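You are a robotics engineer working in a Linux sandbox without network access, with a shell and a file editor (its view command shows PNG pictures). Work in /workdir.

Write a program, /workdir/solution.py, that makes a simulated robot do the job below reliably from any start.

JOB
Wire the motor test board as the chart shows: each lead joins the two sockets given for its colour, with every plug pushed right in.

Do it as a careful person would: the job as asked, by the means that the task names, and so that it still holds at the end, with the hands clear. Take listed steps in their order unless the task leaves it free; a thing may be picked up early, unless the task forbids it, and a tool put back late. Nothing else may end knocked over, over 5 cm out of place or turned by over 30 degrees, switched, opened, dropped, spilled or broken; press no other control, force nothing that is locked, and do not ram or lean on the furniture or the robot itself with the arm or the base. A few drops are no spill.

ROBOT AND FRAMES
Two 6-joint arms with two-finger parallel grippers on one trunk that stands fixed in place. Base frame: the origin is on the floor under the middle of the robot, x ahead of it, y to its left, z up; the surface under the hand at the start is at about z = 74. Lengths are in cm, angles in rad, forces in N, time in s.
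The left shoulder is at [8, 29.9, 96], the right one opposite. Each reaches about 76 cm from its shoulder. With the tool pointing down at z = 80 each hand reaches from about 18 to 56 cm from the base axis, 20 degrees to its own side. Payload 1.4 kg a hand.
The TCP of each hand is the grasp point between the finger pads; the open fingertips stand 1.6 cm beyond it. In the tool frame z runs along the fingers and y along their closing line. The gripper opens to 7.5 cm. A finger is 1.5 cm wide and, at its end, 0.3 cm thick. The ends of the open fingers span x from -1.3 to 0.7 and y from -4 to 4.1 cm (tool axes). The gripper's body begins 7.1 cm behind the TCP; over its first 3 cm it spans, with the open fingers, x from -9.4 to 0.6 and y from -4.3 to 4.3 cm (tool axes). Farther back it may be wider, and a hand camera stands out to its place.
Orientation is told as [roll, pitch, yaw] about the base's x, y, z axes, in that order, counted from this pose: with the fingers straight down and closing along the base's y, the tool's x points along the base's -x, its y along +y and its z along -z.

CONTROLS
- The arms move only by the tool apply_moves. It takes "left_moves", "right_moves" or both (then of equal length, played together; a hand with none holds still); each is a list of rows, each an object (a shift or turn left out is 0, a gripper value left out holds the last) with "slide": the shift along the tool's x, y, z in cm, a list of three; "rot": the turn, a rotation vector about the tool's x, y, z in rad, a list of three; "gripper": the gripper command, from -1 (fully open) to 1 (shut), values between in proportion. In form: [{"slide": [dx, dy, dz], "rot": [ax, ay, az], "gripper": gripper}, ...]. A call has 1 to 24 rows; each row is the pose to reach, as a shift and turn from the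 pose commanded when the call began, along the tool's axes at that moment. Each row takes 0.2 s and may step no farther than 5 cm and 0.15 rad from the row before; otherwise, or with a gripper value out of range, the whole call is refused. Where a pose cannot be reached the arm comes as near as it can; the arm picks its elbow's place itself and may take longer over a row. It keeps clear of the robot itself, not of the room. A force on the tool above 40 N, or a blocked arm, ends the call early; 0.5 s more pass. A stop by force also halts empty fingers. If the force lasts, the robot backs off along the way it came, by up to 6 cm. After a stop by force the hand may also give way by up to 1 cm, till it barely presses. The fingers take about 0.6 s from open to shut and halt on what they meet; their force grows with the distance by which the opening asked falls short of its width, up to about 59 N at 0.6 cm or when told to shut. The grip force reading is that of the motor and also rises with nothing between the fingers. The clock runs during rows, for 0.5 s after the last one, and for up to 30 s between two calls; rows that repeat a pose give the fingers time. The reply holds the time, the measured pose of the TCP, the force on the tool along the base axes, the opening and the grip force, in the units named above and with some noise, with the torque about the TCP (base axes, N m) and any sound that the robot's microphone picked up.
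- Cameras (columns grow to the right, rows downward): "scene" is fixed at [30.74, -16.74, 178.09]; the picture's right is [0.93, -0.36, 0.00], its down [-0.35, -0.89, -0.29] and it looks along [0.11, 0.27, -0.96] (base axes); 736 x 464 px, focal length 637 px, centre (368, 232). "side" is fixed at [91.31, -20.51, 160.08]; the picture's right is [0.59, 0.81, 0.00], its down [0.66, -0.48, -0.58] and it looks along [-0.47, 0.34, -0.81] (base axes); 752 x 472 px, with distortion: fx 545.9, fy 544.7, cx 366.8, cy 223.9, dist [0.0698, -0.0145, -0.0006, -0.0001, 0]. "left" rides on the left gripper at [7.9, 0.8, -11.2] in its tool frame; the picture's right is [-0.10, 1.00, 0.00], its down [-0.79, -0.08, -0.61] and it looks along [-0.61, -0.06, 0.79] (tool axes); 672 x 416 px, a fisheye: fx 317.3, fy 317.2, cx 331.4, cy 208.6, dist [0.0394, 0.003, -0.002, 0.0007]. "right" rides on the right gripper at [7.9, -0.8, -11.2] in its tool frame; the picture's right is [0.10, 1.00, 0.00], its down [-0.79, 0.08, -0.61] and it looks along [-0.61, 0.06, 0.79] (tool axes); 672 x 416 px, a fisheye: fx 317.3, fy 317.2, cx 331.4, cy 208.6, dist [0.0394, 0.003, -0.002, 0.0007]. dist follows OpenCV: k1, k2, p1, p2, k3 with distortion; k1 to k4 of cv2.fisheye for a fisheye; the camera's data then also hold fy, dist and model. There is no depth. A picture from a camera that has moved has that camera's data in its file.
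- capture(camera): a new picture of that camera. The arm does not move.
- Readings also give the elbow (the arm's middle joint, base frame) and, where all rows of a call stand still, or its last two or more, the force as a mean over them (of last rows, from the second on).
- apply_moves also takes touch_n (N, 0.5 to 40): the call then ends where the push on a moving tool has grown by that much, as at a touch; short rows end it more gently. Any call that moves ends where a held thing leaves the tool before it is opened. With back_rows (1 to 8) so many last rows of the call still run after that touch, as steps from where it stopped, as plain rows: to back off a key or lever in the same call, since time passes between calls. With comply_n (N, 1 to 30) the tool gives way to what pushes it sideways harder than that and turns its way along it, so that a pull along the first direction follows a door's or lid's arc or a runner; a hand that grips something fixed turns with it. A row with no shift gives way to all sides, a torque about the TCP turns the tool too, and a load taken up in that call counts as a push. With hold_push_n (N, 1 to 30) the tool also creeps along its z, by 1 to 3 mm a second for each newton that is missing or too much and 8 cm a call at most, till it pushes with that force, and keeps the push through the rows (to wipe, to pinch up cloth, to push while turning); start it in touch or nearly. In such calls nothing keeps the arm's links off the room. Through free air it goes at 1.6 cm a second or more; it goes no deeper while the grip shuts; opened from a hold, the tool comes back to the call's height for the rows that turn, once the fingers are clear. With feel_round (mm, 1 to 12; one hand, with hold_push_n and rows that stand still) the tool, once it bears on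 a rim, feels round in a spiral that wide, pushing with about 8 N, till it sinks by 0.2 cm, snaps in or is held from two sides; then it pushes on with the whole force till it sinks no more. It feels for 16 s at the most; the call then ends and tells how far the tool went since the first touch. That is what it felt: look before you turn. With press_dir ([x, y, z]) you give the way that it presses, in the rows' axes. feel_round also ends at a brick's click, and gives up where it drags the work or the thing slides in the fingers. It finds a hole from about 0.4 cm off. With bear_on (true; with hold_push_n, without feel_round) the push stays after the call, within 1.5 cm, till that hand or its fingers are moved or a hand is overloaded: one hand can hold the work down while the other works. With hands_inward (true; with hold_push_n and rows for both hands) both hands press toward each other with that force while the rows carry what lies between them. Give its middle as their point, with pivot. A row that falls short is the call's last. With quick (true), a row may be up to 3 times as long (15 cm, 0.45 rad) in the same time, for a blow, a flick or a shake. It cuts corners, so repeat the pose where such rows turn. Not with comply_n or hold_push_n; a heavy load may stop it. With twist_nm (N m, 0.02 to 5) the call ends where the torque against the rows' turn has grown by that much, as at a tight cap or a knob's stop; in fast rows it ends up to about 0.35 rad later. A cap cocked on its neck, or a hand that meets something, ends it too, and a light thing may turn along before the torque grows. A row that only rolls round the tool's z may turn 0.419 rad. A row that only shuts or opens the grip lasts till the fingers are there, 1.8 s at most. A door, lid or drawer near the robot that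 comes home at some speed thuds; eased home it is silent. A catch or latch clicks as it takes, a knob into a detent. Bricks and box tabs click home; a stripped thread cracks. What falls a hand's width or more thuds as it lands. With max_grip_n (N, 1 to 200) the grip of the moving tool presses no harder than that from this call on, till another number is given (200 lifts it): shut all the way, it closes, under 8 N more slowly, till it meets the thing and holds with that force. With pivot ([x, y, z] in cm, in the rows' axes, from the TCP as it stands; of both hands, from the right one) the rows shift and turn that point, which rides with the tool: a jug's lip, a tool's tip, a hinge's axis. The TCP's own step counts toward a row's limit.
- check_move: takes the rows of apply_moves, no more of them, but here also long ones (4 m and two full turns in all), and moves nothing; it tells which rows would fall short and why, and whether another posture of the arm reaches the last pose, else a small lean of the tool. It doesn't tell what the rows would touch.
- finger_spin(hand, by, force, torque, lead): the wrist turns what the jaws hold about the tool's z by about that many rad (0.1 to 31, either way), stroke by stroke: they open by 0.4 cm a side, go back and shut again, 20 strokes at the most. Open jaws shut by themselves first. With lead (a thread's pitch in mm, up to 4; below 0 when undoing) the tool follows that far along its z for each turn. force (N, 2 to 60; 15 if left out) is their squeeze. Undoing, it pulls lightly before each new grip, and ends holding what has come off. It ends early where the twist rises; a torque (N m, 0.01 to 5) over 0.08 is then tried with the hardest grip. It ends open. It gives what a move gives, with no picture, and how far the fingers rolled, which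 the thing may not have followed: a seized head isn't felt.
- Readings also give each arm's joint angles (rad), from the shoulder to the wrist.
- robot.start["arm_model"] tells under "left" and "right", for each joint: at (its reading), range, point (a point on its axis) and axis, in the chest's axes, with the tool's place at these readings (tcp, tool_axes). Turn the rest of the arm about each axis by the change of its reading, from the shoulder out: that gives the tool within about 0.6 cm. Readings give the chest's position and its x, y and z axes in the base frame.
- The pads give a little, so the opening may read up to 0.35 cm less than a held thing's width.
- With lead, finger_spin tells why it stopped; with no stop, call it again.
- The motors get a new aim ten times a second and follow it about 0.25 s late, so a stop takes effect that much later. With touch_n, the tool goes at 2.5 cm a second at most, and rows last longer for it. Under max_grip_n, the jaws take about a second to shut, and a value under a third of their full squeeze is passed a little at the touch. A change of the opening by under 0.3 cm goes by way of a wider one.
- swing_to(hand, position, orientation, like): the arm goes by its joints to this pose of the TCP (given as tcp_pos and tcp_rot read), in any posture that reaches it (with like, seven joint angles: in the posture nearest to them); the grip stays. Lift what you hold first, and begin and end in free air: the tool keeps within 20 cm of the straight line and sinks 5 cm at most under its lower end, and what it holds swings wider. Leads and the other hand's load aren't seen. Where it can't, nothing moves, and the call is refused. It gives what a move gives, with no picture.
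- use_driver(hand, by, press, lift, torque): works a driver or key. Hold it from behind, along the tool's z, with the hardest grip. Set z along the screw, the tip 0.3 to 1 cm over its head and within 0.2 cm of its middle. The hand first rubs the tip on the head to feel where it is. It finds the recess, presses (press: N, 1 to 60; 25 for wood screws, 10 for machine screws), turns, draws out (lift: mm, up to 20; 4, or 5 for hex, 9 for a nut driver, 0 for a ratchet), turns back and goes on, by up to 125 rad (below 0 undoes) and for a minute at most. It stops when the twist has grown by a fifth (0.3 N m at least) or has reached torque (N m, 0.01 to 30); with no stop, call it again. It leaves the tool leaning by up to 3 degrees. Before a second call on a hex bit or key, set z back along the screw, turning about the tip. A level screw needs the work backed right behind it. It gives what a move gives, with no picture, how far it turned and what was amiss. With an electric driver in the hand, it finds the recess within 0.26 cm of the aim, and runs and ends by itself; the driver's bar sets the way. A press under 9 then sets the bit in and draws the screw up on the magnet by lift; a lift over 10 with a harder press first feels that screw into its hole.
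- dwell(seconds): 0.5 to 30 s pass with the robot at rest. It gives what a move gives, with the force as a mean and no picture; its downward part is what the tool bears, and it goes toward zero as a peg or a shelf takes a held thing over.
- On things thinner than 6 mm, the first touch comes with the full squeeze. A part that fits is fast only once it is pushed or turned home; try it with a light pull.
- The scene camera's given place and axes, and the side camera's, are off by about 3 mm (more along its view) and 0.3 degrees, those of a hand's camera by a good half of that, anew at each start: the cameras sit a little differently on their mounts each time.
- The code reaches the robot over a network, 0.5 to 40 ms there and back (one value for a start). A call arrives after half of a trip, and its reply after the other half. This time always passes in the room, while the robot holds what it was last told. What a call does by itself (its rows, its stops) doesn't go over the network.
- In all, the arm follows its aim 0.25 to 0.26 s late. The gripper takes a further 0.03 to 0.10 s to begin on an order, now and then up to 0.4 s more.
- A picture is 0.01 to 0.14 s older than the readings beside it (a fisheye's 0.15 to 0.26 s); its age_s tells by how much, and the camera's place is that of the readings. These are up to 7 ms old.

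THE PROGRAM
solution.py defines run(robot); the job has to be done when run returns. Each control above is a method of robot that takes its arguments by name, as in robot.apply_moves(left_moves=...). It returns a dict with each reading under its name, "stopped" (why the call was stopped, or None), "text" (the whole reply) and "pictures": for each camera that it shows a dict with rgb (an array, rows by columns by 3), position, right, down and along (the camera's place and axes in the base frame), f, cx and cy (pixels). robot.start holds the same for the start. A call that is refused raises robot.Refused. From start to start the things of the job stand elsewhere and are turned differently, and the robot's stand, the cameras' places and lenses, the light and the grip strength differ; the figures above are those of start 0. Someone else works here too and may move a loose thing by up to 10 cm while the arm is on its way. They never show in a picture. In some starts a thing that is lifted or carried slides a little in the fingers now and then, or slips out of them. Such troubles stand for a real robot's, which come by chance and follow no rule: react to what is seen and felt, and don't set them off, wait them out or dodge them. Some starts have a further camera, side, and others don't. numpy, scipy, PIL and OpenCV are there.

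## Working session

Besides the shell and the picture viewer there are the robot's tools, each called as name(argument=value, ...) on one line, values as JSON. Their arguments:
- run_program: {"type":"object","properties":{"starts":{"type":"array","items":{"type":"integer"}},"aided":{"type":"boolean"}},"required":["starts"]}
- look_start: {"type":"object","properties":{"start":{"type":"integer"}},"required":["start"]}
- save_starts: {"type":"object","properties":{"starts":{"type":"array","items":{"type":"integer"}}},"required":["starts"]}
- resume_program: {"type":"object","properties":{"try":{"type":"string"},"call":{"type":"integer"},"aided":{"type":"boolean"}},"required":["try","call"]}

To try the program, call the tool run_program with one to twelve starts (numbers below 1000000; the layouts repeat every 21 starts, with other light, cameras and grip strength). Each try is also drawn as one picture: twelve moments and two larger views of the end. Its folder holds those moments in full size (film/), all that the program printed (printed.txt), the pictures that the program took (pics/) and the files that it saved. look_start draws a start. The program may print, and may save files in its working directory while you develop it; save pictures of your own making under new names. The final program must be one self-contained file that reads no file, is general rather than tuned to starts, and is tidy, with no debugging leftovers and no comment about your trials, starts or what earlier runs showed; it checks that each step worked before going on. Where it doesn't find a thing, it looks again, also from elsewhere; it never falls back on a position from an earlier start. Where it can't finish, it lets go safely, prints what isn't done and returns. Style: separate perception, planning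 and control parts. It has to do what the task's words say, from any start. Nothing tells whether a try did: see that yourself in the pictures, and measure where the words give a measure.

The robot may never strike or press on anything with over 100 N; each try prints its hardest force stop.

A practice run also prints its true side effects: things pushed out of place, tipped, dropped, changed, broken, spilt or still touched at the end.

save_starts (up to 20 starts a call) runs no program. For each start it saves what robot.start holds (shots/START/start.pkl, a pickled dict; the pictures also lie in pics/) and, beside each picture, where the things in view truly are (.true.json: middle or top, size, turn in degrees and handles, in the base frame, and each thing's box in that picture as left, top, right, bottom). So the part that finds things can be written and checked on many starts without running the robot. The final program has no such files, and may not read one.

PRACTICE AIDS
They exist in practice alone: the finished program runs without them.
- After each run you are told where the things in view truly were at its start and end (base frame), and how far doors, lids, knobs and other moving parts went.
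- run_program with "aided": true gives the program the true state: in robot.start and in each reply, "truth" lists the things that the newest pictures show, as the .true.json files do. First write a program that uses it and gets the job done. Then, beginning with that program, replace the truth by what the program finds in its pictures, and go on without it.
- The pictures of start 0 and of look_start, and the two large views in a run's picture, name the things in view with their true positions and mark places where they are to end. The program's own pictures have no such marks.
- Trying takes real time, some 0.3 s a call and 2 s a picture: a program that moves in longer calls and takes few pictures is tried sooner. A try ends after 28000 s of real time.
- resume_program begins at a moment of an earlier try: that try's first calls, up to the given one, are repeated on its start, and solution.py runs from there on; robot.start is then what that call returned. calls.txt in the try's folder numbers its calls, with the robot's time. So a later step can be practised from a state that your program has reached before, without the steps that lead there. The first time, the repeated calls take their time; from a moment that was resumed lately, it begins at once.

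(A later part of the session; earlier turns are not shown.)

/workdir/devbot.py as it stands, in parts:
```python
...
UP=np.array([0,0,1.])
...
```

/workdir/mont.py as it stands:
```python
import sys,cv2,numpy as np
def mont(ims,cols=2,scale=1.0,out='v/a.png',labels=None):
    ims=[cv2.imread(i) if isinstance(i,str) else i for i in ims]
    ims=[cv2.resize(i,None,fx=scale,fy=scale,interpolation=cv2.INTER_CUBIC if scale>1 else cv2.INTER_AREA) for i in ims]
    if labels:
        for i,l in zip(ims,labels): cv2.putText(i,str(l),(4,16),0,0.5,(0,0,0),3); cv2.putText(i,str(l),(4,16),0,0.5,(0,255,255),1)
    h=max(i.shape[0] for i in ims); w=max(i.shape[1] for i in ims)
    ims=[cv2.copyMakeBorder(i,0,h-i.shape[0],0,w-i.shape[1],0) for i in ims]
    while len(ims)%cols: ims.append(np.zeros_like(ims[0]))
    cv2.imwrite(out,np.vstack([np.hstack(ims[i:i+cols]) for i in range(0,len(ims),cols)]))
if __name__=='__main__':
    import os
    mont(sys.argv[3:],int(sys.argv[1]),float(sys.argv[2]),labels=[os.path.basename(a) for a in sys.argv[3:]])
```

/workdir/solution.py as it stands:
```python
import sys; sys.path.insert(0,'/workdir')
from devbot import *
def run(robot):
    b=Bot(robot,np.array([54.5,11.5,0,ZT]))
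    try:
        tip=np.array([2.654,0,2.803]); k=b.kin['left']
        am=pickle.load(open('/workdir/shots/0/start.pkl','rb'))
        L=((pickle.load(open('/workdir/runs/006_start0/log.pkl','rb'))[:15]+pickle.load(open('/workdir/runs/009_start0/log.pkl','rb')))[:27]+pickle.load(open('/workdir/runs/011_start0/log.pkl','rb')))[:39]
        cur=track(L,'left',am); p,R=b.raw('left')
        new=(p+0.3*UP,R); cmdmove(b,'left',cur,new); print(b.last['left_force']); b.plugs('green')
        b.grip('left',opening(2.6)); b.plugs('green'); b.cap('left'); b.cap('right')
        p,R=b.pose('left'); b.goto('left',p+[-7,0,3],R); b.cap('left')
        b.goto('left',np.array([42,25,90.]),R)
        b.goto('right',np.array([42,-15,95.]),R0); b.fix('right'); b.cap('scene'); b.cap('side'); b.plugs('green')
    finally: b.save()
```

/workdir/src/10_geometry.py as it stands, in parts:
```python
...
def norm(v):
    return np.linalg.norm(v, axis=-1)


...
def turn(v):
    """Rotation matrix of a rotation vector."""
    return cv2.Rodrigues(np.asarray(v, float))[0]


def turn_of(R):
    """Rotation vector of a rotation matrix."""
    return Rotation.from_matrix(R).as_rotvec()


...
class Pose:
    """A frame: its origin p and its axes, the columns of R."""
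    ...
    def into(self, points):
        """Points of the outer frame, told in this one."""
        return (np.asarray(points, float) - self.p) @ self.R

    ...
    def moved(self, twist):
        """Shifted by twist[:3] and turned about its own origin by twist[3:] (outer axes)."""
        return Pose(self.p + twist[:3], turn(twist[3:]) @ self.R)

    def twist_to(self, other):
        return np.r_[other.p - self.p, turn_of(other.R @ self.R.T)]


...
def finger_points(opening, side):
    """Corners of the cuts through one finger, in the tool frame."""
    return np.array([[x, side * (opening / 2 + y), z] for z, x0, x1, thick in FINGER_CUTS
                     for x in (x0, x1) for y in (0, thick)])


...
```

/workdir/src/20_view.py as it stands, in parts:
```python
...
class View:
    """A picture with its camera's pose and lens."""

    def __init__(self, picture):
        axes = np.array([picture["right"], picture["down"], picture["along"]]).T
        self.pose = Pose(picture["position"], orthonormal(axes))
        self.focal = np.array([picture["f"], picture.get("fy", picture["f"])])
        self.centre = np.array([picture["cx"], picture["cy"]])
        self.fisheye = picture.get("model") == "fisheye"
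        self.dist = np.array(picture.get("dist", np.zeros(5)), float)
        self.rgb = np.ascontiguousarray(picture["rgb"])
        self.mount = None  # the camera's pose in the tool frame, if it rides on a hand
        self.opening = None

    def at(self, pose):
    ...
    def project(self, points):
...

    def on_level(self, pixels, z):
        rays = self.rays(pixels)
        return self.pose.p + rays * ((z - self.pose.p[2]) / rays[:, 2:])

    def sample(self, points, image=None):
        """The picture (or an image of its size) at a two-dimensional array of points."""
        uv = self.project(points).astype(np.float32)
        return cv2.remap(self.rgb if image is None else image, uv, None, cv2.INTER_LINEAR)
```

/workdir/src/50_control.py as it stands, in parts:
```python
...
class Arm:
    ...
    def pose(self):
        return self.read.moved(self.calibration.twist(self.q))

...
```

```bash
cd /workdir; mkdir -p old; mv m?.py old/; cat > src/21_board.py <<'E'


# ----------------------------------------------------------------------------------------------
# Perception: the board
# ----------------------------------------------------------------------------------------------

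PAINTS = ((210, 205, 172), (50, 49, 47), (163, 163, 161), (80, 110, 140), (225, 148, 40))
LETTER_WIDTHS = {"E": 0.667, "F": 0.611, "I": 0.278, "M": 0.833, "O": 0.778, "S": 0.667,
                 "T": 0.611, "W": 0.944, "Y": 0.667, "+": 0.584, "-": 0.333}
SKETCH_STEP, SKETCH_CORNER = 0.05, np.array([4.5, 25.0])  # cm a pixel; the back left corner


def draw_word(canvas, word, x, y, size, room, ink):
    """Bold capitals, centred on a point of the board; size and room in cm."""
    widths = np.array([LETTER_WIDTHS.get(letter, 0.722) for letter in word])
    size = min(size, room / widths.sum())
    left = y + size * widths.sum() / 2
    for letter, width in zip(word, widths * size):
        glyph = np.zeros((220, 220), np.uint8)
        cv2.putText(glyph, letter, (30, 170), cv2.FONT_HERSHEY_SIMPLEX, 5, 255, 20)
        u, v, w, h = cv2.boundingRect(glyph)
        margin = size * (0.06 if letter in "BEFHINMRU" else 0.025)
        low, high = {"+": (-0.3, 0.25), "-": (0.0, 0.25)}.get(letter, (-0.36, 0.36))
        v0, u0 = np.round((SKETCH_CORNER - (x + high * size, left - margin)) / SKETCH_STEP).astype(int)
        v1, u1 = np.round((SKETCH_CORNER - (x + low * size, left - width + margin)) / SKETCH_STEP).astype(int)
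        cover = cv2.resize(glyph[v:v + h, u:u + w], (u1 - u0, v1 - v0), interpolation=cv2.INTER_AREA)
        canvas[v0:v1, u0:u1] += (cover[..., None] / 255) * (ink - canvas[v0:v1, u0:u1])
        left -= width


def sketch_board():
    """The modules' tops from above: red, green, blue and where that much is known."""
    x, y = np.meshgrid(SKETCH_CORNER[0] - SKETCH_STEP * (np.arange(170) + 0.5),
                       SKETCH_CORNER[1] - SKETCH_STEP * (np.arange(1000) + 0.5), indexing="ij")
    canvas, known = np.full(x.shape + (3,), 55.0), np.zeros(x.shape)
    for k, (name, marks, paint) in enumerate(zip(MODULES, TERMINALS, PAINTS)):
        middle = SOCKETS[2 * k:2 * k + 2, 1].mean()
        top = (np.abs(y - middle) < 4.2) & (x > -3.0)
        canvas[top], known[top & (x < 3.8)] = paint, 255
        ink = np.full(3, 25.0 if paint[0] > 200 else 240.0)
        draw_word(canvas, name, 2.82, middle, 1.8, 7.1, ink)
        for socket, mark, ring in zip(SOCKETS[2 * k:], marks, ((180, 55, 50), (40, 40, 38))):
            draw_word(canvas, mark, -1.82, socket[1], 1.8 if mark.isalpha() else 2.3, 2.9, ink)
            radius = np.hypot(x, y - socket[1])
            for limit, colour in ((0.76, (225, 220, 210)), (0.65, ring), (0.2, (20, 18, 18))):
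                canvas[radius < limit] = colour
    return cv2.GaussianBlur(np.dstack([canvas, known]).astype(np.float32), (0, 0), 1.0)


class BoardEye:
    """Matches a sketch of the board to pictures."""

    # Patches of the sketch: x, y and their half sizes.
    WHOLE = [(0.4, y, 3.4, 4.2) for y in SOCKETS[:, 1].reshape(5, 2).mean(1)]
    FINE = ([(0, y, 1.05, 1.2) for y in SOCKETS[:, 1]] + [(-1.85, y, 0.9, 1.7) for y in SOCKETS[:, 1]]
            + [(2.8, y + d, 0.95, 1.35) for _, y, _, _ in WHOLE for d in (2.4, 0, -2.4)])

    def __init__(self):
        self.sketch = sketch_board()

    def _draw(self, view, board):
        """The sketch as this camera would see it."""
        camera = board.inv() * view.pose
        rays = view.fine_rays() @ camera.R.T.astype(np.float32)
        reach = np.float32(camera.p[2]) / np.maximum(-rays[..., 2:], 1e-4)
        spots = (np.float32(SKETCH_CORNER - camera.p[:2]) - rays[..., :2] * reach) / SKETCH_STEP - 0.5
        drawn = cv2.remap(self.sketch, np.clip(spots[..., ::-1], -9, 9999), None, cv2.INTER_LINEAR)
        drawn = cv2.resize(drawn, view.rgb.shape[1::-1], interpolation=cv2.INTER_AREA)
        known = ((drawn[..., 3] > 250) & ~view.hidden).astype(np.float32)
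        return cv2.GaussianBlur(np.ascontiguousarray(drawn[..., :3]), (0, 0), 0.7), known

    def _match(self, view, board, patches, radius, least):
        """Board points of the patches that are found within a radius (pixels), and their pixels."""
        drawn, known = self._draw(view, board)
        photo = cv2.copyMakeBorder(view.rgb.astype(np.float32), *[radius] * 4, cv2.BORDER_REPLICATE)
        points, pixels = [], []
        for x, y, dx, dy in patches:
            outline = view.project(board.out([(x + a * dx, y + b * dy, 0) for a, b in
                                              ((1, 1), (1, -1), (-1, -1), (-1, 1))]))
            u0, v0 = np.maximum(np.floor(outline.min(0)), 0).astype(int)
            u1, v1 = np.minimum(np.ceil(outline.max(0)) + 1, view.rgb.shape[1::-1]).astype(int)
            if min(u1 - u0, v1 - v0) < 4:
                continue
            mask = np.zeros((v1 - v0, u1 - u0), np.float32)
            cv2.fillConvexPoly(mask, np.round(outline - (u0, v0)).astype(np.int32), 1.0)
            mask *= known[v0:v1, u0:u1]
            if mask.sum() < max(40, 0.5 * cv2.contourArea(outline.astype(np.float32))):
                continue
            scores = np.nan_to_num(cv2.matchTemplate(
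                photo[v0:v1 + 2 * radius, u0:u1 + 2 * radius], drawn[v0:v1, u0:u1],
                cv2.TM_CCOEFF_NORMED, mask=mask), nan=0, posinf=0, neginf=0)
            shift = peak_of(scores, least)
            if shift is not None:
                points.append((x, y, 0))
                pixels.append(view.project(board.out(points[-1])) + shift - radius)
        return np.reshape(points, (-1, 3)), np.reshape(pixels, (-1, 2))

    def locate(self, view):
        """The board's pose from a picture of all of it, and how many patches bear it out."""
        x, y = np.meshgrid(np.arange(75, 25, -0.25), np.arange(55, -55, -0.25), indexing="ij")
        small = cv2.resize(self.sketch[15:150, :, :3], None, fx=0.2, fy=0.2, interpolation=cv2.INTER_AREA)
        best, board = -1, None
        for yaw in np.arange(-24, 25, 2) * DEG:
            frame = Pose((BENCH_Z + PANEL_HEIGHT) * UP, turn(yaw * UP))
            flat = view.sample(frame.out(np.dstack([x, y, 0 * x]))).astype(np.float32)
            _, score, _, (u, v) = cv2.minMaxLoc(cv2.matchTemplate(flat, small, cv2.TM_CCOEFF_NORMED))
            if score > best:
                corner = np.r_[SKETCH_CORNER - (15 * SKETCH_STEP + 0.125, 0.125), 0]
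                best, board = score, frame * Pose(np.array([x[v, u], y[v, u], 0]) - corner, np.eye(3))
        for radius in (5, 3):
            points, pixels = self._match(view, board, self.FINE, radius, 0.5)
            if len(points) < 8:
                return board, 0
            fit = least_squares(lambda d: (view.project(board.moved(np.r_[d[:2], 0, 0, 0, d[2]]).out(points))
                                           - pixels).ravel(), np.zeros(3), loss="cauchy")
            board = board.moved(np.r_[fit.x[:2], 0, 0, 0, fit.x[2]])
        return board, int((norm(fit.fun.reshape(-1, 2)) < 1.2).sum())

    def fix(self, view, board, doubt):
        """The view with its camera where the board shows it to be, or None. The doubt scales how
        far that may be from where it is thought to be."""
        spread = np.array([0.4] * 3 + [0.015] * 3) * doubt
        twist, seen = np.zeros(6), view
        stages = ((self.WHOLE, int(14 * doubt), 0.4, 3.0), (self.FINE, 7, 0.55, 0.8), (self.FINE, 3, 0.55, 0.35))
        for patches, radius, least, noise in stages:
            points, pixels = self._match(seen, board, patches, radius, least)
            if not len(points):
                continue

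            def errors(d):
                e = (view.at(view.pose.moved(d)).project(board.out(points)) - pixels) / noise
                size = norm(e)[:, None] + 1e-9
                return np.r_[(e * np.sqrt(4 * np.log1p(size ** 2 / 4)) / size).ravel(), d / spread]
            fit = least_squares(errors, twist, x_scale=spread)
            twist, seen = fit.x, view.at(view.pose.moved(fit.x))
        good = norm(seen.project(board.out(points)) - pixels) < 1.0
        seen.dev = (points, pixels, good)  #DEV
        return seen if good.sum() >= 7 and np.ptp(points[good, 0]) > 1 else None


def peak_of(scores, least):
    """Column and row of the best score, to a part of a pixel; None if it is poor or at the rim."""
    _, best, _, (u, v) = cv2.minMaxLoc(scores)
    if best < least or not (0 < u < scores.shape[1] - 1 and 0 < v < scores.shape[0] - 1):
        return None
    return np.array([at + 0.5 * (a - c) / (a - 2 * b + c - 1e-9)
                     for at, (a, b, c) in ((u, scores[v, u - 1:u + 2]), (v, scores[v - 1:v + 2, u]))])
E
python3 - <<'E'
import re
p='/workdir/src/20_view.py'; s=open(p).read()
s=s.replace('''        self.mount = None  # the camera's pose in the tool frame, if it rides on a hand
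        self.opening = None
''','''        self.hidden = np.zeros(self.rgb.shape[:2], bool)  # where the robot is in the way
''')
s=s.replace('''    """A picture with its camera's pose and lens."""
''','''    """A picture with its camera's pose and lens."""

    _ray_tables = {}
''')
s=s.replace('''    def on_level(self''','''    def fine_rays(self):
        """The rays through a grid twice as fine as the pixels, in the camera's axes."""
        key = (*self.focal, *self.centre)
        if key not in self._ray_tables:
            height, width = self.rgb.shape[:2]
            grid = np.dstack(np.meshgrid(np.arange(2 * width), np.arange(2 * height))) / 2 - 0.25
            rays = self.rays(grid) @ self.pose.R
            self._ray_tables[key] = rays.reshape(2 * height, 2 * width, 3).astype(np.float32)
        return self._ray_tables[key]

    def hide(self, corners, margin=3):
        """Mark the convex body with these corners as being in the way."""
        corners = np.asarray(corners)
        pairs = corners[:, None] + (corners - corners[:, None]) * np.array([0, 0.25, 0.5])[:, None, None, None]
        ahead = pairs.reshape(-1, 3)[self.pose.into(pairs.reshape(-1, 3))[:, 2] > 0.3]
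        if len(ahead):
            hull = cv2.convexHull(np.clip(self.project(ahead), -3000, 3000).astype(np.int32))
            cover = self.hidden.astype(np.uint8)
            cv2.fillConvexPoly(cover, hull, 1)
            cv2.polylines(cover, [hull], True, 1, 2 * margin)
            self.hidden = cover > 0

    def on_level(self''')
open(p,'w').write(s)
E
cat > build.py <<'E'
import glob,sys,re
src=''.join(open(f).read() for f in sorted(glob.glob('/workdir/src/[0-8]*.py')))
if 'final' in sys.argv:
    src=''.join(l for l in src.splitlines(True) if '#DEV' not in l)
else:
    src+=''.join(open(f).read() for f in sorted(glob.glob('/workdir/src/9*.py')))
open('/workdir/lib.py','w').write(src)
if 'lib' not in sys.argv: open('/workdir/solution.py','w').write(src)
print(len(src.splitlines()),'lines')
E
python3 build.py lib; cat > /tmp/t1.py <<'E'
import sys; sys.path.insert(0,'/workdir')
from lib import *
import pickle,time
np.set_printoptions(precision=3,suppress=True,linewidth=200)
eye=BoardEye()
T=cv2.imread('/workdir/tmpl.png'); S=cv2.resize(eye.sketch[...,2::-1].astype(np.uint8),None,fx=1.25,fy=1.25)
cv2.imwrite('/workdir/v/a.png',cv2.resize(np.vstack([T[37:],S]),None,fx=1.5,fy=1.5))
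for s in range(40):
    d=pickle.load(open(f'/workdir/shots/{s}/start.pkl','rb')); out=[]
    for c in ('scene','side'):
        if c in d['pictures']:
            t=time.time(); b,n=eye.locate(View(d['pictures'][c])); out.append((c,b.p[:2].round(2),round(np.degrees(turn_of(b.R)[2]),2),n,round(time.time()-t,1)))
    print(s,*[' '.join(map(str,o)) for o in out])
E
python3 /tmp/t1.py
```

```text
598 lines
0 scene [54.9  11.31] -0.05 34 1.2 side [54.28 11.23] 0.07 34 1.1
1 scene [48.83  0.77] 0.2 34 0.8 side [49.56  0.85] 0.25 22 1.1
2 scene [54.84  0.15] 0.36 26 1.0 side [54.05  1.42] 0.25 35 1.0
3 scene [54.5  -3.07] 0.22 34 0.8 side [54.03 -3.19] -0.08 35 0.8
4 scene [49.48  6.59] -0.25 34 0.9 side [49.39  6.41] 0.19 35 0.8
5 scene [54.94  1.37] -0.06 35 0.7 side [54.77  1.44] 0.09 35 1.1
6 scene [49.47 -3.05] 0.05 27 0.5 side [50.18 -1.84] 0.33 30 0.6
7 scene [48.89  6.77] 0.49 34 0.7 side [48.87  6.39] 0.16 34 0.6
8 scene [44.67  6.17] 0.05 34 0.7 side [43.97  6.29] -0.05 32 0.7
9 scene [49.81  2.34] 0.12 23 0.8 side [49.13  1.56] 0.03 35 0.7
10 scene [54.57 11.06] -0.08 31 0.7 side [54.38 11.17] 0.02 34 0.5
11 scene [44.43 12.02] -0.18 33 0.8 side [44.06 11.71] 0.04 32 0.8
12 scene [44.26 11.73] 0.22 32 0.8 side [44.85 12.14] 0.09 24 0.6
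13 scene [44.15 -3.43] 0.02 21 0.5 side [44.27 -3.39] -0.05 34 0.5
14 scene [54.24 -3.6 ] -0.01 30 0.7 side [54.48 -3.58] 0.0 34 0.8
15 scene [54.2  -8.54] -0.16 33 0.8 side [54.66 -8.4 ] -0.04 35 0.7
16 scene [49.39 11.62] 0.16 31 1.0 side [49.24 12.01] 0.19 35 1.0
17 scene [54.36  1.92] 0.13 32 0.9 side [53.89  1.38] 0.09 35 0.9
18 scene [49.63  5.83] -0.19 34 0.7 side [50.41  5.88] -0.22 32 0.6
19 scene [50.2   1.37] -2.0 0 0.5 side [49.51  1.11] 0.07 28 0.5
20 scene [44.66 11.  ] -0.18 31 0.8 side [44.72 11.81] -0.07 28 0.8
21 scene [54.58 11.48] 0.06 26 0.6 side [54.83 10.86] 0.12 21 0.6
22 scene [50.12  1.77] 0.25 34 0.7 side [49.25  1.31] 0.0 33 1.0
23 scene [54.16  1.47] -0.13 32 0.8 side [54.45  1.51] 0.07 29 0.9
24 scene [54.47 -4.2 ] 0.18 34 1.1 side [54.93 -3.34] -0.2 35 1.1
25 scene [49.33  6.76] 0.01 34 0.9 side [49.49  7.07] 0.21 35 0.8
26 scene [54.37  1.35] -0.12 35 0.7 side [54.45  2.21] 0.12 34 0.8
27 scene [49.72 -3.78] 0.16 35 0.5 side [49.46 -3.68] 0.06 35 0.7
28 scene [49.24  6.68] 0.18 35 0.9 side [50.08  7.  ] -0.15 31 0.7
29 scene [45.31  5.91] -0.1 32 0.9 side [44.86  6.17] -0.02 33 0.8
30 scene [49.52  1.37] -0.12 34 0.7 side [49.89  1.73] -0.04 35 0.8
31 scene [54.4  11.67] 0.19 33 0.7 side [54.35 11.56] -0.04 35 0.6
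32 scene [44.82 11.73] 0.13 34 0.7 side [44.67 11.72] 0.02 17 0.8
33 scene [44.67 10.99] 0.28 22 0.6 side [44.32 11.87] 0.02 32 0.9
34 scene [44.25 -3.29] 0.18 35 0.7 side [44.27 -3.2 ] 0.31 18 0.8
35 scene [53.87 -4.09] 0.25 35 0.7 side [54.2 -3.8] 0.22 35 0.8
36 scene [54.88 -9.75] -0.03 12 0.7 side [54.3  -8.12] 0.02 32 0.8
37 scene [48.35 11.53] -0.21 11 0.7 side [48.8  11.44] 0.35 35 0.6
38 scene [54.53  1.06] 0.26 35 0.8 side [54.22  1.38] 0.16 25 0.8
39 scene [49.65  6.61] 0.35 26 0.5 side [49.36  6.97] 0.14 32 0.7
```

View /workdir/v/a.png

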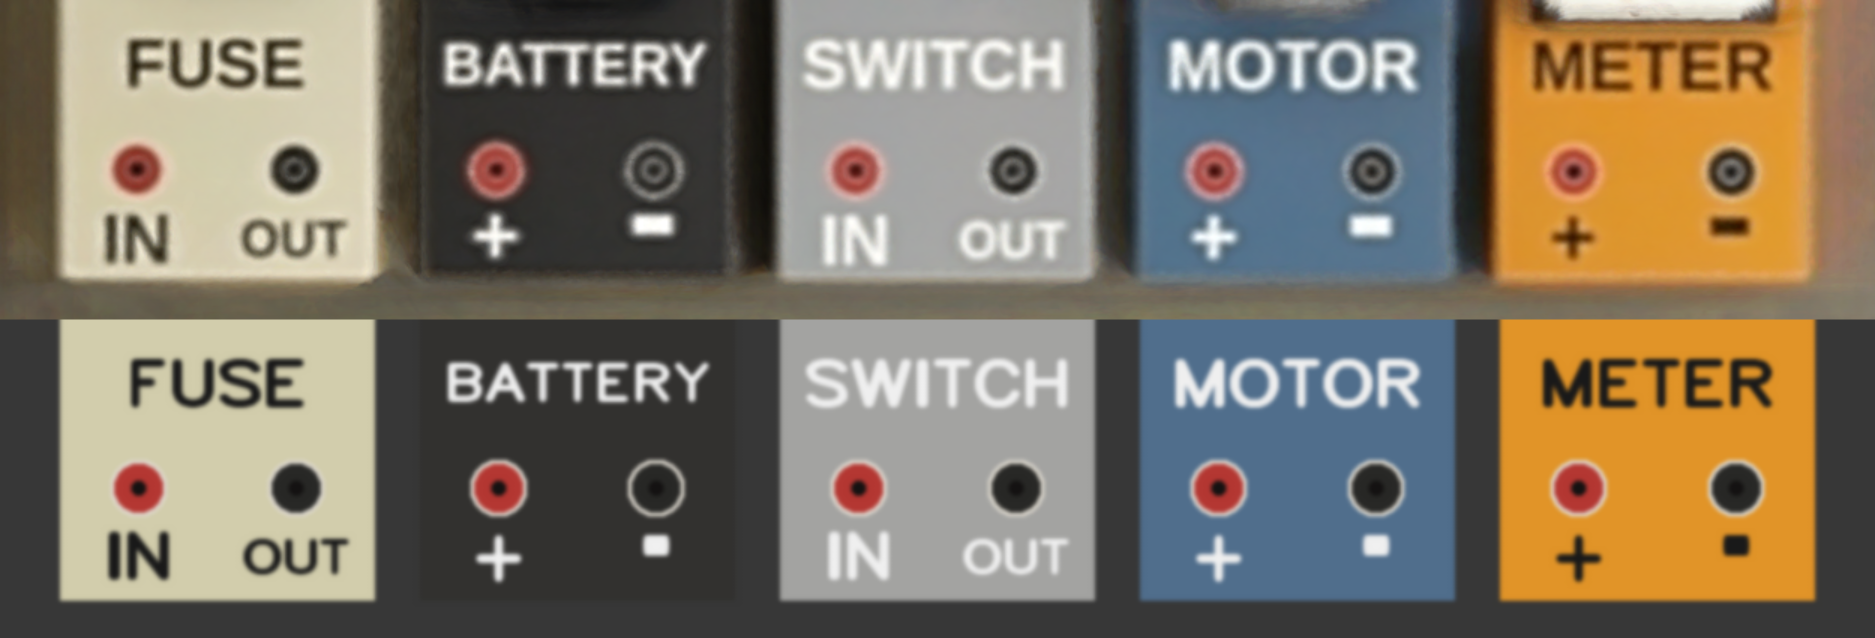

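```bash
cd /workdir; sed -i 's/"+": 0.584, "-": 0.333}/"+": 0.55, "-": 0.5}/; s/cv2.FONT_HERSHEY_SIMPLEX, 5, 255, 20)/cv2.FONT_HERSHEY_SIMPLEX, 5, 255, 24)/; s/{"+": (-0.3, 0.25), "-": (0.0, 0.25)}/{"+": (-0.23, 0.27), "-": (0.04, 0.26)}/' src/21_board.py; python3 build.py lib
cat > devutil.py <<'E'
import sys; sys.path.insert(0,'/workdir')
from lib import *
import pickle,time,json,glob,os
from mont import mont
np.set_printoptions(precision=3,suppress=True,linewidth=200)
def loadpic(png):
    j=json.load(open(png[:-4]+'.json')); j['rgb']=cv2.imread(png)[...,::-1]; return j
def hide_own(view,pic,tool,opening):
    for s in (1,-1):
        f=finger_points(opening,s)
        for k in range(0,len(f)-4,4): view.hide(tool.out(f[k:k+8]))
    view.hide(tool.out(list(itertools.product((-9.4,0.7),(-5.5,5.5),(-7.1,-10)))))
def readpose(d,h): return Pose(d[h+'_tcp_pos'],Rotation.from_euler('xyz',d[h+'_tcp_rot']).as_matrix()@TOOL_DOWN)
def bgr(v): return np.ascontiguousarray(v.rgb[...,::-1])
E
cat > /tmp/t2.py <<'E'
import sys; sys.path.insert(0,'/workdir')
from devutil import *
eye=BoardEye(); res={}; ims=[]
for s in range(40):
    d=pickle.load(open(f'/workdir/shots/{s}/start.pkl','rb')); out=[]
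    b,n=max((eye.locate(View(d['pictures'][c])) for c in('side','scene') if c in d['pictures']),key=lambda r:r[1])
    for h in HANDS:
        v=View(d['pictures'][h]); hide_own(v,None,readpose(d,h),7.5); t=time.time()
        f=eye.fix(v,b,3); t=time.time()-t
        if f is None: out.append(f'{h} none'); 
        else:
            P,U,g=f.dev; e=U-f.project(b.out(P)); tw=v.pose.twist_to(f.pose)
            out.append(f'{h} n={g.sum()}/{len(g)} rms={np.sqrt((e[g]**2).mean()):.2f} d={tw[:3].round(1)} {np.degrees(tw[3:]).round(1)} {t:.2f}s')
            if g.sum()>=14:
                for p,u in zip(P[g],U[g]): res.setdefault(tuple(p[:2].round(2)),[]).append((b.into(f.on_level([u],78)[0])-p)[:2])
        if f is None or s<1:
            im=bgr(v); im[v.hidden]//=2; ims.append(im)
    print(s,' | '.join(out))
for k in sorted(res): print(np.array(k),len(res[k]),np.median(res[k],0).round(3),np.std(res[k],0).round(3))
mont(ims[:12],3,.9,out='/workdir/v/a.png')
E
python3 /tmp/t2.py
```

```text
598 lines
0 left n=24/24 rms=0.17 d=[-0.4  0.2 -0.3] [ 0.1 -1.7 -2.1] 0.38s | right n=30/30 rms=0.13 d=[ 0.   0.1 -0.3] [ 1.7  0.2 -2.1] 0.26s
1 left n=23/23 rms=0.17 d=[-0.8 -0.8 -0.2] [ 0.6 -1.  -2.5] 0.26s | right n=21/21 rms=0.17 d=[-0.6 -1.2  0.2] [-0.1  0.6  3. ] 0.25s
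2 left n=23/23 rms=0.21 d=[0.4 0.4 0.2] [ 0.9  3.5 -1. ] 0.26s | right n=16/16 rms=0.15 d=[-0.8 -0.3 -0.2] [-0.9 -1.3  3.5] 0.23s
3 left n=19/19 rms=0.14 d=[-0.3  0.6 -0.1] [ 1.5  1.2 -0.3] 0.24s | right n=17/17 rms=0.19 d=[-0.5 -0.4  0.4] [-0.9  0.7  5.6] 0.26s
4 left n=23/23 rms=0.15 d=[-0.4 -0.5 -0.3] [-0.9 -1.1  0.1] 0.25s | right n=20/20 rms=0.19 d=[-1.1  1.4 -0.2] [ 2.7 -2.4 -5. ] 0.23s
5 left n=21/21 rms=0.15 d=[-0.3  0.1  0.1] [ 1.7 -0.9 -1.9] 0.27s | right n=21/21 rms=0.19 d=[0.3 0.3 0. ] [-0.3  0.4 -3.1] 0.27s
6 left n=18/18 rms=0.11 d=[ 0.3  1.7 -0. ] [ 0.9 -0.2 -1.3] 0.32s | right n=26/26 rms=0.21 d=[1.1 1.5 0.6] [-1.2  2.2 -1.1] 0.37s
7 left n=25/25 rms=0.19 d=[-0.8 -0.4 -0.1] [-1.1 -1.8 -0.1] 0.36s | right n=22/22 rms=0.18 d=[-0.3 -0.2 -0.1] [-1.7  0.6 -1.2] 0.33s
8 left n=34/34 rms=0.18 d=[-0.4 -0.6 -0.6] [-0.1 -4.1  0.1] 0.43s | right n=21/22 rms=0.10 d=[-0.  -0.3 -0.2] [-0.4 -1.   0.7] 0.30s
9 left n=32/32 rms=0.17 d=[-0.3  0.2  0.1] [-1.2 -0.1  0.2] 0.30s | right n=24/24 rms=0.18 d=[-0.   0.3  0.1] [-2.4 -0.1  0. ] 0.25s
10 left n=23/24 rms=0.18 d=[ 0.2 -0.1 -0.1] [ 1.   0.3 -1.7] 0.30s | right n=33/34 rms=0.11 d=[ 0.1  0.2 -0.3] [ 1.5 -0.1 -3.7] 0.28s
11 left n=30/30 rms=0.18 d=[0.5 0.5 0.4] [ 0.8  2.1 -0.1] 0.29s | right n=23/23 rms=0.21 d=[-1.1  1.4 -0.6] [ 2.1 -3.8  0.8] 0.25s
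12 left n=34/34 rms=0.21 d=[-0.7 -0.1  0. ] [-1.5 -1.4  3.4] 0.30s | right n=25/25 rms=0.20 d=[0.6 0.1 0.4] [-0.7  3.2 -3.3] 0.26s
13 left n=25/25 rms=0.17 d=[-1.  -0.4 -0.1] [-3.2 -1.8  1.5] 0.25s | right n=34/34 rms=0.18 d=[-0.5  0.  -0.1] [ 1.3 -0.9  0.3] 0.31s
14 left n=19/19 rms=0.17 d=[0.7 0.3 0.3] [ 3.3  2.3 -0.2] 0.23s | right n=21/22 rms=0.19 d=[ 0.5 -0.4  0.1] [-1.6  2.1  0.8] 0.25s
15 left n=25/25 rms=0.14 d=[-0.2  0.7  0.4] [ 0.7  0.9 -3.9] 0.24s | right n=21/21 rms=0.20 d=[0.3 0.4 0.1] [-0.7  0.8 -1.7] 0.24s
16 left n=25/25 rms=0.16 d=[-1.  -0.  -0.2] [-0.3 -2.9  2.8] 0.26s | right n=20/20 rms=0.19 d=[ 0.8  0.  -0.4] [-1.8  1.   1. ] 0.23s
17 left n=18/18 rms=0.17 d=[-0.9 -0.4 -0.1] [ 0.4 -1.  -0.1] 0.22s | right n=20/20 rms=0.21 d=[ 0.2 -1.   0.4] [0.6 3.3 1.5] 0.23s
18 left n=28/28 rms=0.17 d=[-0.4 -0.9 -0.7] [-0.3 -4.3 -0. ] 0.28s | right n=25/25 rms=0.18 d=[-0.4  0.2 -0.5] [ 0.7 -1.8 -2.6] 0.26s
19 left n=21/21 rms=0.22 d=[ 0.6 -0.   0.3] [-0.5  2.4  0.9] 0.24s | right n=27/27 rms=0.20 d=[-0.7  0.2 -0.4] [ 1.2 -3.4 -1.9] 0.35s
20 left n=24/25 rms=0.13 d=[ 0.4 -0.6  0.2] [1.6 0.6 1.2] 0.26s | right n=22/22 rms=0.17 d=[ 0.5 -0.2 -0.3] [-0.4  0.6  0.5] 0.23s
21 left n=20/20 rms=0.14 d=[-0.2 -0.  -0.1] [ 0.1 -2.  -1.9] 0.24s | right n=17/17 rms=0.20 d=[ 0.5 -0.1 -0.1] [-0.9  1.2 -2. ] 0.22s
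22 left n=19/19 rms=0.15 d=[ 0.6  0.2 -0.3] [ 0.7 -1.  -2.3] 0.23s | right n=20/20 rms=0.16 d=[ 0.7 -0.4  0. ] [0.1 0.5 2.9] 0.23s
23 left n=19/19 rms=0.15 d=[0.3 0.9 0.3] [ 1.8  2.9 -1.4] 0.28s | right n=21/21 rms=0.19 d=[-0.3 -0.2 -0.2] [-0.6 -1.1  3.2] 0.24s
24 left n=19/19 rms=0.15 d=[0.9 0.5 0. ] [ 1.4  1.4 -0.4] 0.23s | right n=14/14 rms=0.13 d=[-0.2  0.1 -0.4] [ 0.9 -0.5  4.9] 0.20s
25 left n=25/25 rms=0.17 d=[-0.2  0.4 -0.5] [-0.9 -1.1  0. ] 0.30s | right n=29/29 rms=0.20 d=[-0.5  1.7 -0.6] [ 2.4 -3.  -4.5] 0.27s
26 left n=24/24 rms=0.21 d=[-0.3 -0.1  0.4] [ 1.4 -0.7 -2. ] 0.28s | right n=18/18 rms=0.17 d=[ 0.1  0.3 -0. ] [-0.6  0.5 -3.1] 0.21s
27 left n=24/24 rms=0.19 d=[-0.2 -0.2  0.1] [ 0.3 -0.  -1.6] 0.26s | right n=23/23 rms=0.20 d=[ 0.6 -0.2 -0. ] [-1.9  2.1 -1.3] 0.24s
28 left n=26/26 rms=0.18 d=[-0.7  0.  -0.1] [-1.2 -2.2 -0.1] 0.26s | right n=22/22 rms=0.25 d=[ 0.2  0.2 -0.3] [-1.9  0.8 -1.1] 0.24s
29 left n=34/34 rms=0.16 d=[-0.3 -0.6 -0.4] [-0.3 -3.9  0.1] 0.30s | right n=23/23 rms=0.17 d=[-0.  -0.3  0.1] [-0.3 -0.6  0.5] 0.23s
30 left n=23/23 rms=0.17 d=[0.4 0.2 0.2] [-0.6  0.2  0. ] 0.26s | right n=24/24 rms=0.22 d=[ 0.4  0.2 -0.2] [-2.4 -0.  -0.1] 0.25s
31 left n=21/21 rms=0.16 d=[0.1 0.2 0.1] [ 0.3  0.5 -1.6] 0.25s | right n=20/20 rms=0.17 d=[ 0.5  0.4 -0.1] [-0.1  0.8 -3.6] 0.22s
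32 left n=28/29 rms=0.17 d=[0.7 0.1 0.6] [1.7 1.5 0.2] 0.28s | right n=24/24 rms=0.18 d=[-0.8  0.7 -0.7] [ 1.9 -3.9  1. ] 0.25s
33 left n=35/35 rms=0.20 d=[-0.4  0.2 -0.1] [-1.7 -1.4  3.3] 0.30s | right n=26/26 rms=0.17 d=[0.3 0.4 0.4] [-0.7  2.8 -3.3] 0.26s
34 left n=22/22 rms=0.16 d=[-1.  -0.3 -0.1] [-3.  -1.5  1.7] 0.30s | right n=33/33 rms=0.18 d=[-0.6 -0.1 -0.1] [ 1.  -0.4  0.7] 0.31s
35 left n=22/24 rms=0.22 d=[-0.1 -0.4 -0. ] [-2.4  2.7  0.2] 0.28s | right n=20/20 rms=0.17 d=[ 0.2 -0.8  0.1] [-2.1  1.9  0.9] 0.24s
36 left n=15/15 rms=0.14 d=[ 0.   0.4 -0.4] [ 2.9 -0.9 -3.8] 0.21s | right n=25/25 rms=0.19 d=[-0.   0.8 -0.2] [-0.6  0.4 -1.7] 0.24s
37 left n=25/25 rms=0.19 d=[-1.2 -0.6 -0.2] [-0.1 -2.5  2.8] 0.25s | right n=33/33 rms=0.14 d=[-0.4 -0.3 -0.3] [1.1 0.7 1. ] 0.27s
38 left n=24/24 rms=0.16 d=[-0.2 -0.8 -0.1] [ 0.5 -1.3  0.5] 0.24s | right n=20/20 rms=0.21 d=[ 0.9 -1.3  0.3] [0.5 3.3 1.5] 0.22s
39 left n=28/28 rms=0.20 d=[-0.9  0.3 -0.4] [-0.2 -4.2  0.4] 0.26s | right n=20/20 rms=0.16 d=[-0.4  1.3 -0.4] [ 0.9 -1.8 -2.3] 0.21s
[ -1.85 -21.3 ] 67 [0.006 0.036] [0.021 0.026]
[ -1.85 -17.1 ] 76 [ 0.03  -0.011] [0.032 0.024]
[ -1.85 -11.7 ] 68 [0.019 0.012] [0.022 0.018]
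[-1.85 -7.5 ] 62 [0.015 0.01 ] [0.026 0.012]
[-1.85 -2.1 ] 35 [-0.014  0.011] [0.018 0.02 ]
[-1.85  2.1 ] 30 [-0.043  0.005] [0.023 0.033]
[-1.85  7.5 ] 51 [0.03  0.021] [0.021 0.02 ]
[-1.85 11.7 ] 67 [0.019 0.014] [0.023 0.021]
[-1.85 17.1 ] 73 [-0.008  0.019] [0.011 0.027]
[-1.85 21.3 ] 64 [-0.025  0.008] [0.017 0.018]
[  0.  -21.3] 65 [-0.029  0.002] [0.015 0.018]
[  0.  -17.1] 74 [-0.023 -0.002] [0.012 0.011]
[  0.  -11.7] 64 [-0.013 -0.021] [0.019 0.019]
[ 0.  -7.5] 53 [-0.011 -0.012] [0.01 0.01]
[ 0.  -2.1] 35 [-0.012 -0.03 ] [0.015 0.019]
[0.  2.1] 28 [-0.007 -0.008] [0.017 0.016]
[0.  7.5] 43 [-0.    -0.017] [0.037 0.035]
[ 0.  11.7] 53 [ 0.005 -0.011] [0.013 0.013]
[ 0.  17.1] 69 [-0.002 -0.019] [0.01  0.019]
[ 0.  21.3] 64 [0.011 0.006] [0.009 0.015]
[  2.8 -21.6] 60 [ 0.013 -0.075] [0.022 0.026]
[  2.8 -19.2] 64 [0.008 0.002] [0.021 0.019]
[  2.8 -16.8] 61 [0.084 0.085] [0.032 0.033]
[  2.8 -12. ] 55 [-0.022 -0.017] [0.015 0.022]
[ 2.8 -9.6] 51 [-0.023 -0.011] [0.022 0.028]
[ 2.8 -7.2] 47 [0.015 0.015] [0.02 0.02]
[ 2.8 -2.4] 38 [0.01  0.008] [0.013 0.023]
[2.8 0. ] 34 [-0.01  -0.008] [0.014 0.019]
[2.8 2.4] 26 [ 0.002 -0.003] [0.022 0.035]
[2.8 7.2] 42 [-0.019 -0.017] [0.013 0.019]
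[2.8 9.6] 46 [-0.032  0.023] [0.024 0.036]
[ 2.8 12. ] 49 [-0.006 -0.009] [0.014 0.014]
[ 2.8 16.8] 59 [ 0.019 -0.027] [0.02 0.03]
[ 2.8 19.2] 58 [0.014 0.01 ] [0.014 0.025]
[ 2.8 21.6] 57 [-0.007  0.008] [0.016 0.024]
```

View /workdir/v/a.png

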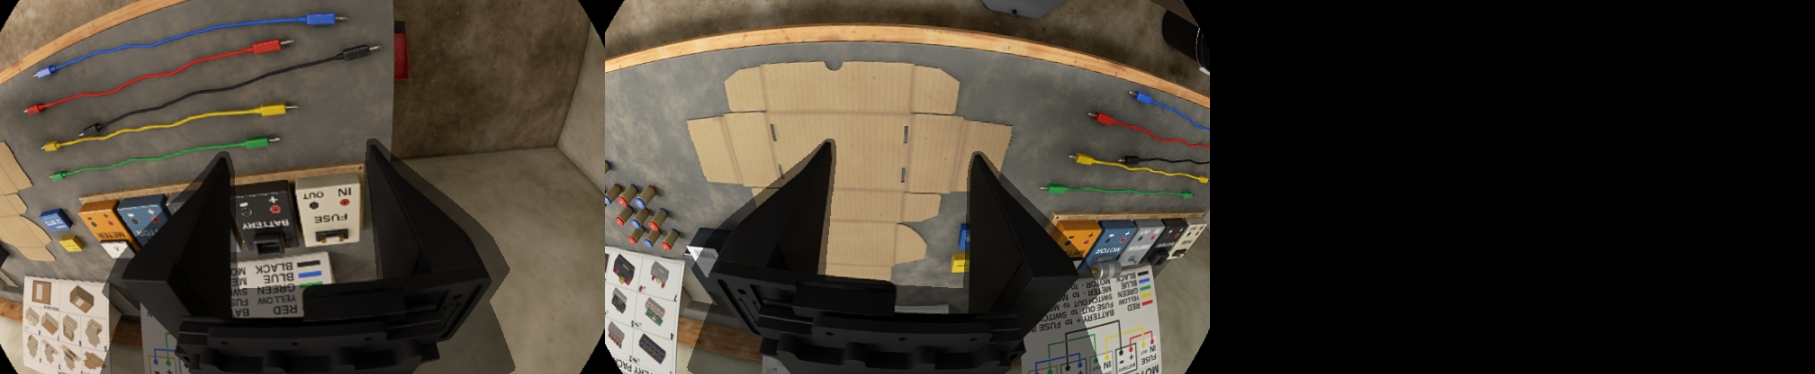

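```bash
cd /workdir; cat > /tmp/t3.py <<'E'
import sys; sys.path.insert(0,'/workdir')
from devutil import *
eye=BoardEye(); ims=[]; lab=[]
b=Pose([54.5,11.5,78],np.eye(3))
d0=pickle.load(open('/workdir/shots/0/start.pkl','rb'))
for run in ('006','007','008','009','011','012'):
    L=pickle.load(open(glob.glob(f'/workdir/runs/{run}*/log.pkl')[0],'rb')); last=None
    for i,(n,kw,r) in enumerate(L):
        if 'left_tcp_pos' in r: last=r
        for h in HANDS:
            if h in r['pictures'] and last:
                v=View(r['pictures'][h]); hide_own(v,None,readpose(last,h),last[h+'_opening']); f=eye.fix(v,b,3)
                im=bgr(v); im[v.hidden]//=2
                if f is None: print(run,i,h,'none',v.pose.p)
                else:
                    P,U,g=f.dev; e=U-f.project(b.out(P)); tw=v.pose.twist_to(f.pose)
                    print(run,i,f'{h} {f.pose.p} n={g.sum()}/{len(g)} rms={np.sqrt((e[g]**2).mean()):.2f} d={tw[:3].round(2)} {np.degrees(tw[3:]).round(1)}')
                    for u,k in zip(U,g): cv2.circle(im,tuple(u.round().astype(int)),2,(0,255,0) if k else (0,0,255),-1)
                ims.append(im); lab.append(f'{run} {i} {h}')
mont(ims[:16],4,.74,out='/workdir/v/a.png',labels=lab)
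E
python3 /tmp/t3.py
```

```text
006 2 left [46.361 22.767 97.063] n=15/15 rms=0.29 d=[ 0.26 -0.19 -0.17] [-0.4 -0.3 -1.6]
006 4 left [46.199 22.854 91.481] n=12/13 rms=0.27 d=[ 0.16 -0.34 -0.19] [-0.4 -0.5 -1.9]
006 6 left [46.412 22.997 89.491] n=11/12 rms=0.31 d=[ 0.13 -0.27 -0.22] [-0.4 -0.7 -1.9]
006 9 left [46.302 23.05  89.348] n=11/12 rms=0.31 d=[ 0.13 -0.26 -0.25] [-0.4 -0.7 -1.8]
006 11 left [46.647 22.659 96.858] n=16/16 rms=0.26 d=[ 0.21 -0.17 -0.28] [-0.4 -0.4 -1.7]
006 13 left [33.354 16.582 86.049] n=30/31 rms=0.21 d=[-0.13  0.43  0.15] [ 1.7 -1.7 -1.1]
006 15 left [39.743 10.563 84.36 ] n=31/31 rms=0.29 d=[-0.09  0.4   0.11] [ 1.8 -1.5 -1. ]
007 2 right [ 51.038 -14.879  92.137] n=23/24 rms=0.24 d=[-0.19 -0.28 -0.23] [-0.   2.6 -1.3]
007 4 left [39.583  9.765 82.135] n=30/31 rms=0.24 d=[-0.06  0.48  0.09] [ 1.8 -1.6 -1.1]
007 6 left [39.687  9.883 81.045] n=23/26 rms=0.25 d=[-0.08  0.26  0.11] [ 1.7 -1.5 -1.2]
007 7 right [ 51.097 -14.889  92.044] n=16/18 rms=0.28 d=[-0.14 -0.28 -0.33] [ 0.1  2.6 -1.2]
007 9 left none [41.07  9.92 78.01]
007 10 right [ 51.053 -14.941  91.996] n=12/13 rms=0.24 d=[-0.21 -0.32 -0.35] [ 0.2  2.5 -1.3]
009 2 right [ 53.721 -13.416  89.457] n=20/23 rms=0.18 d=[-0.97 -0.67 -1.51] [-1.2  4.7 -1.7]
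009 8 right [ 53.93  -13.429  90.185] n=18/21 rms=0.26 d=[-0.5  -0.59 -0.41] [-0.   2.5 -1.5]
009 9 left none [39.87 10.   80.6 ]
009 21 right [ 53.878 -13.442  90.205] n=17/19 rms=0.28 d=[-0.57 -0.6  -0.37] [-0.   2.5 -1.5]
009 22 left [40.166 10.037 79.678] n=11/14 rms=0.22 d=[-0.05  0.25  0.42] [ 1.7 -2.4 -0.9]
011 17 right [ 53.912 -13.466  90.16 ] n=18/19 rms=0.24 d=[-0.53 -0.63 -0.36] [-0.1  2.5 -1.5]
011 18 left none [39.12 10.24 77.46]
012 2 left none [39.4   9.91 78.13]
012 3 right none [ 54.44 -12.84  90.53]
012 5 left none [32.44  9.83 81.23]
012 8 right [ 34.882 -15.761 106.231] n=27/27 rms=0.15 d=[ 0.48  0.11 -0.06] [ 0.3  1.2 -1.9]
```

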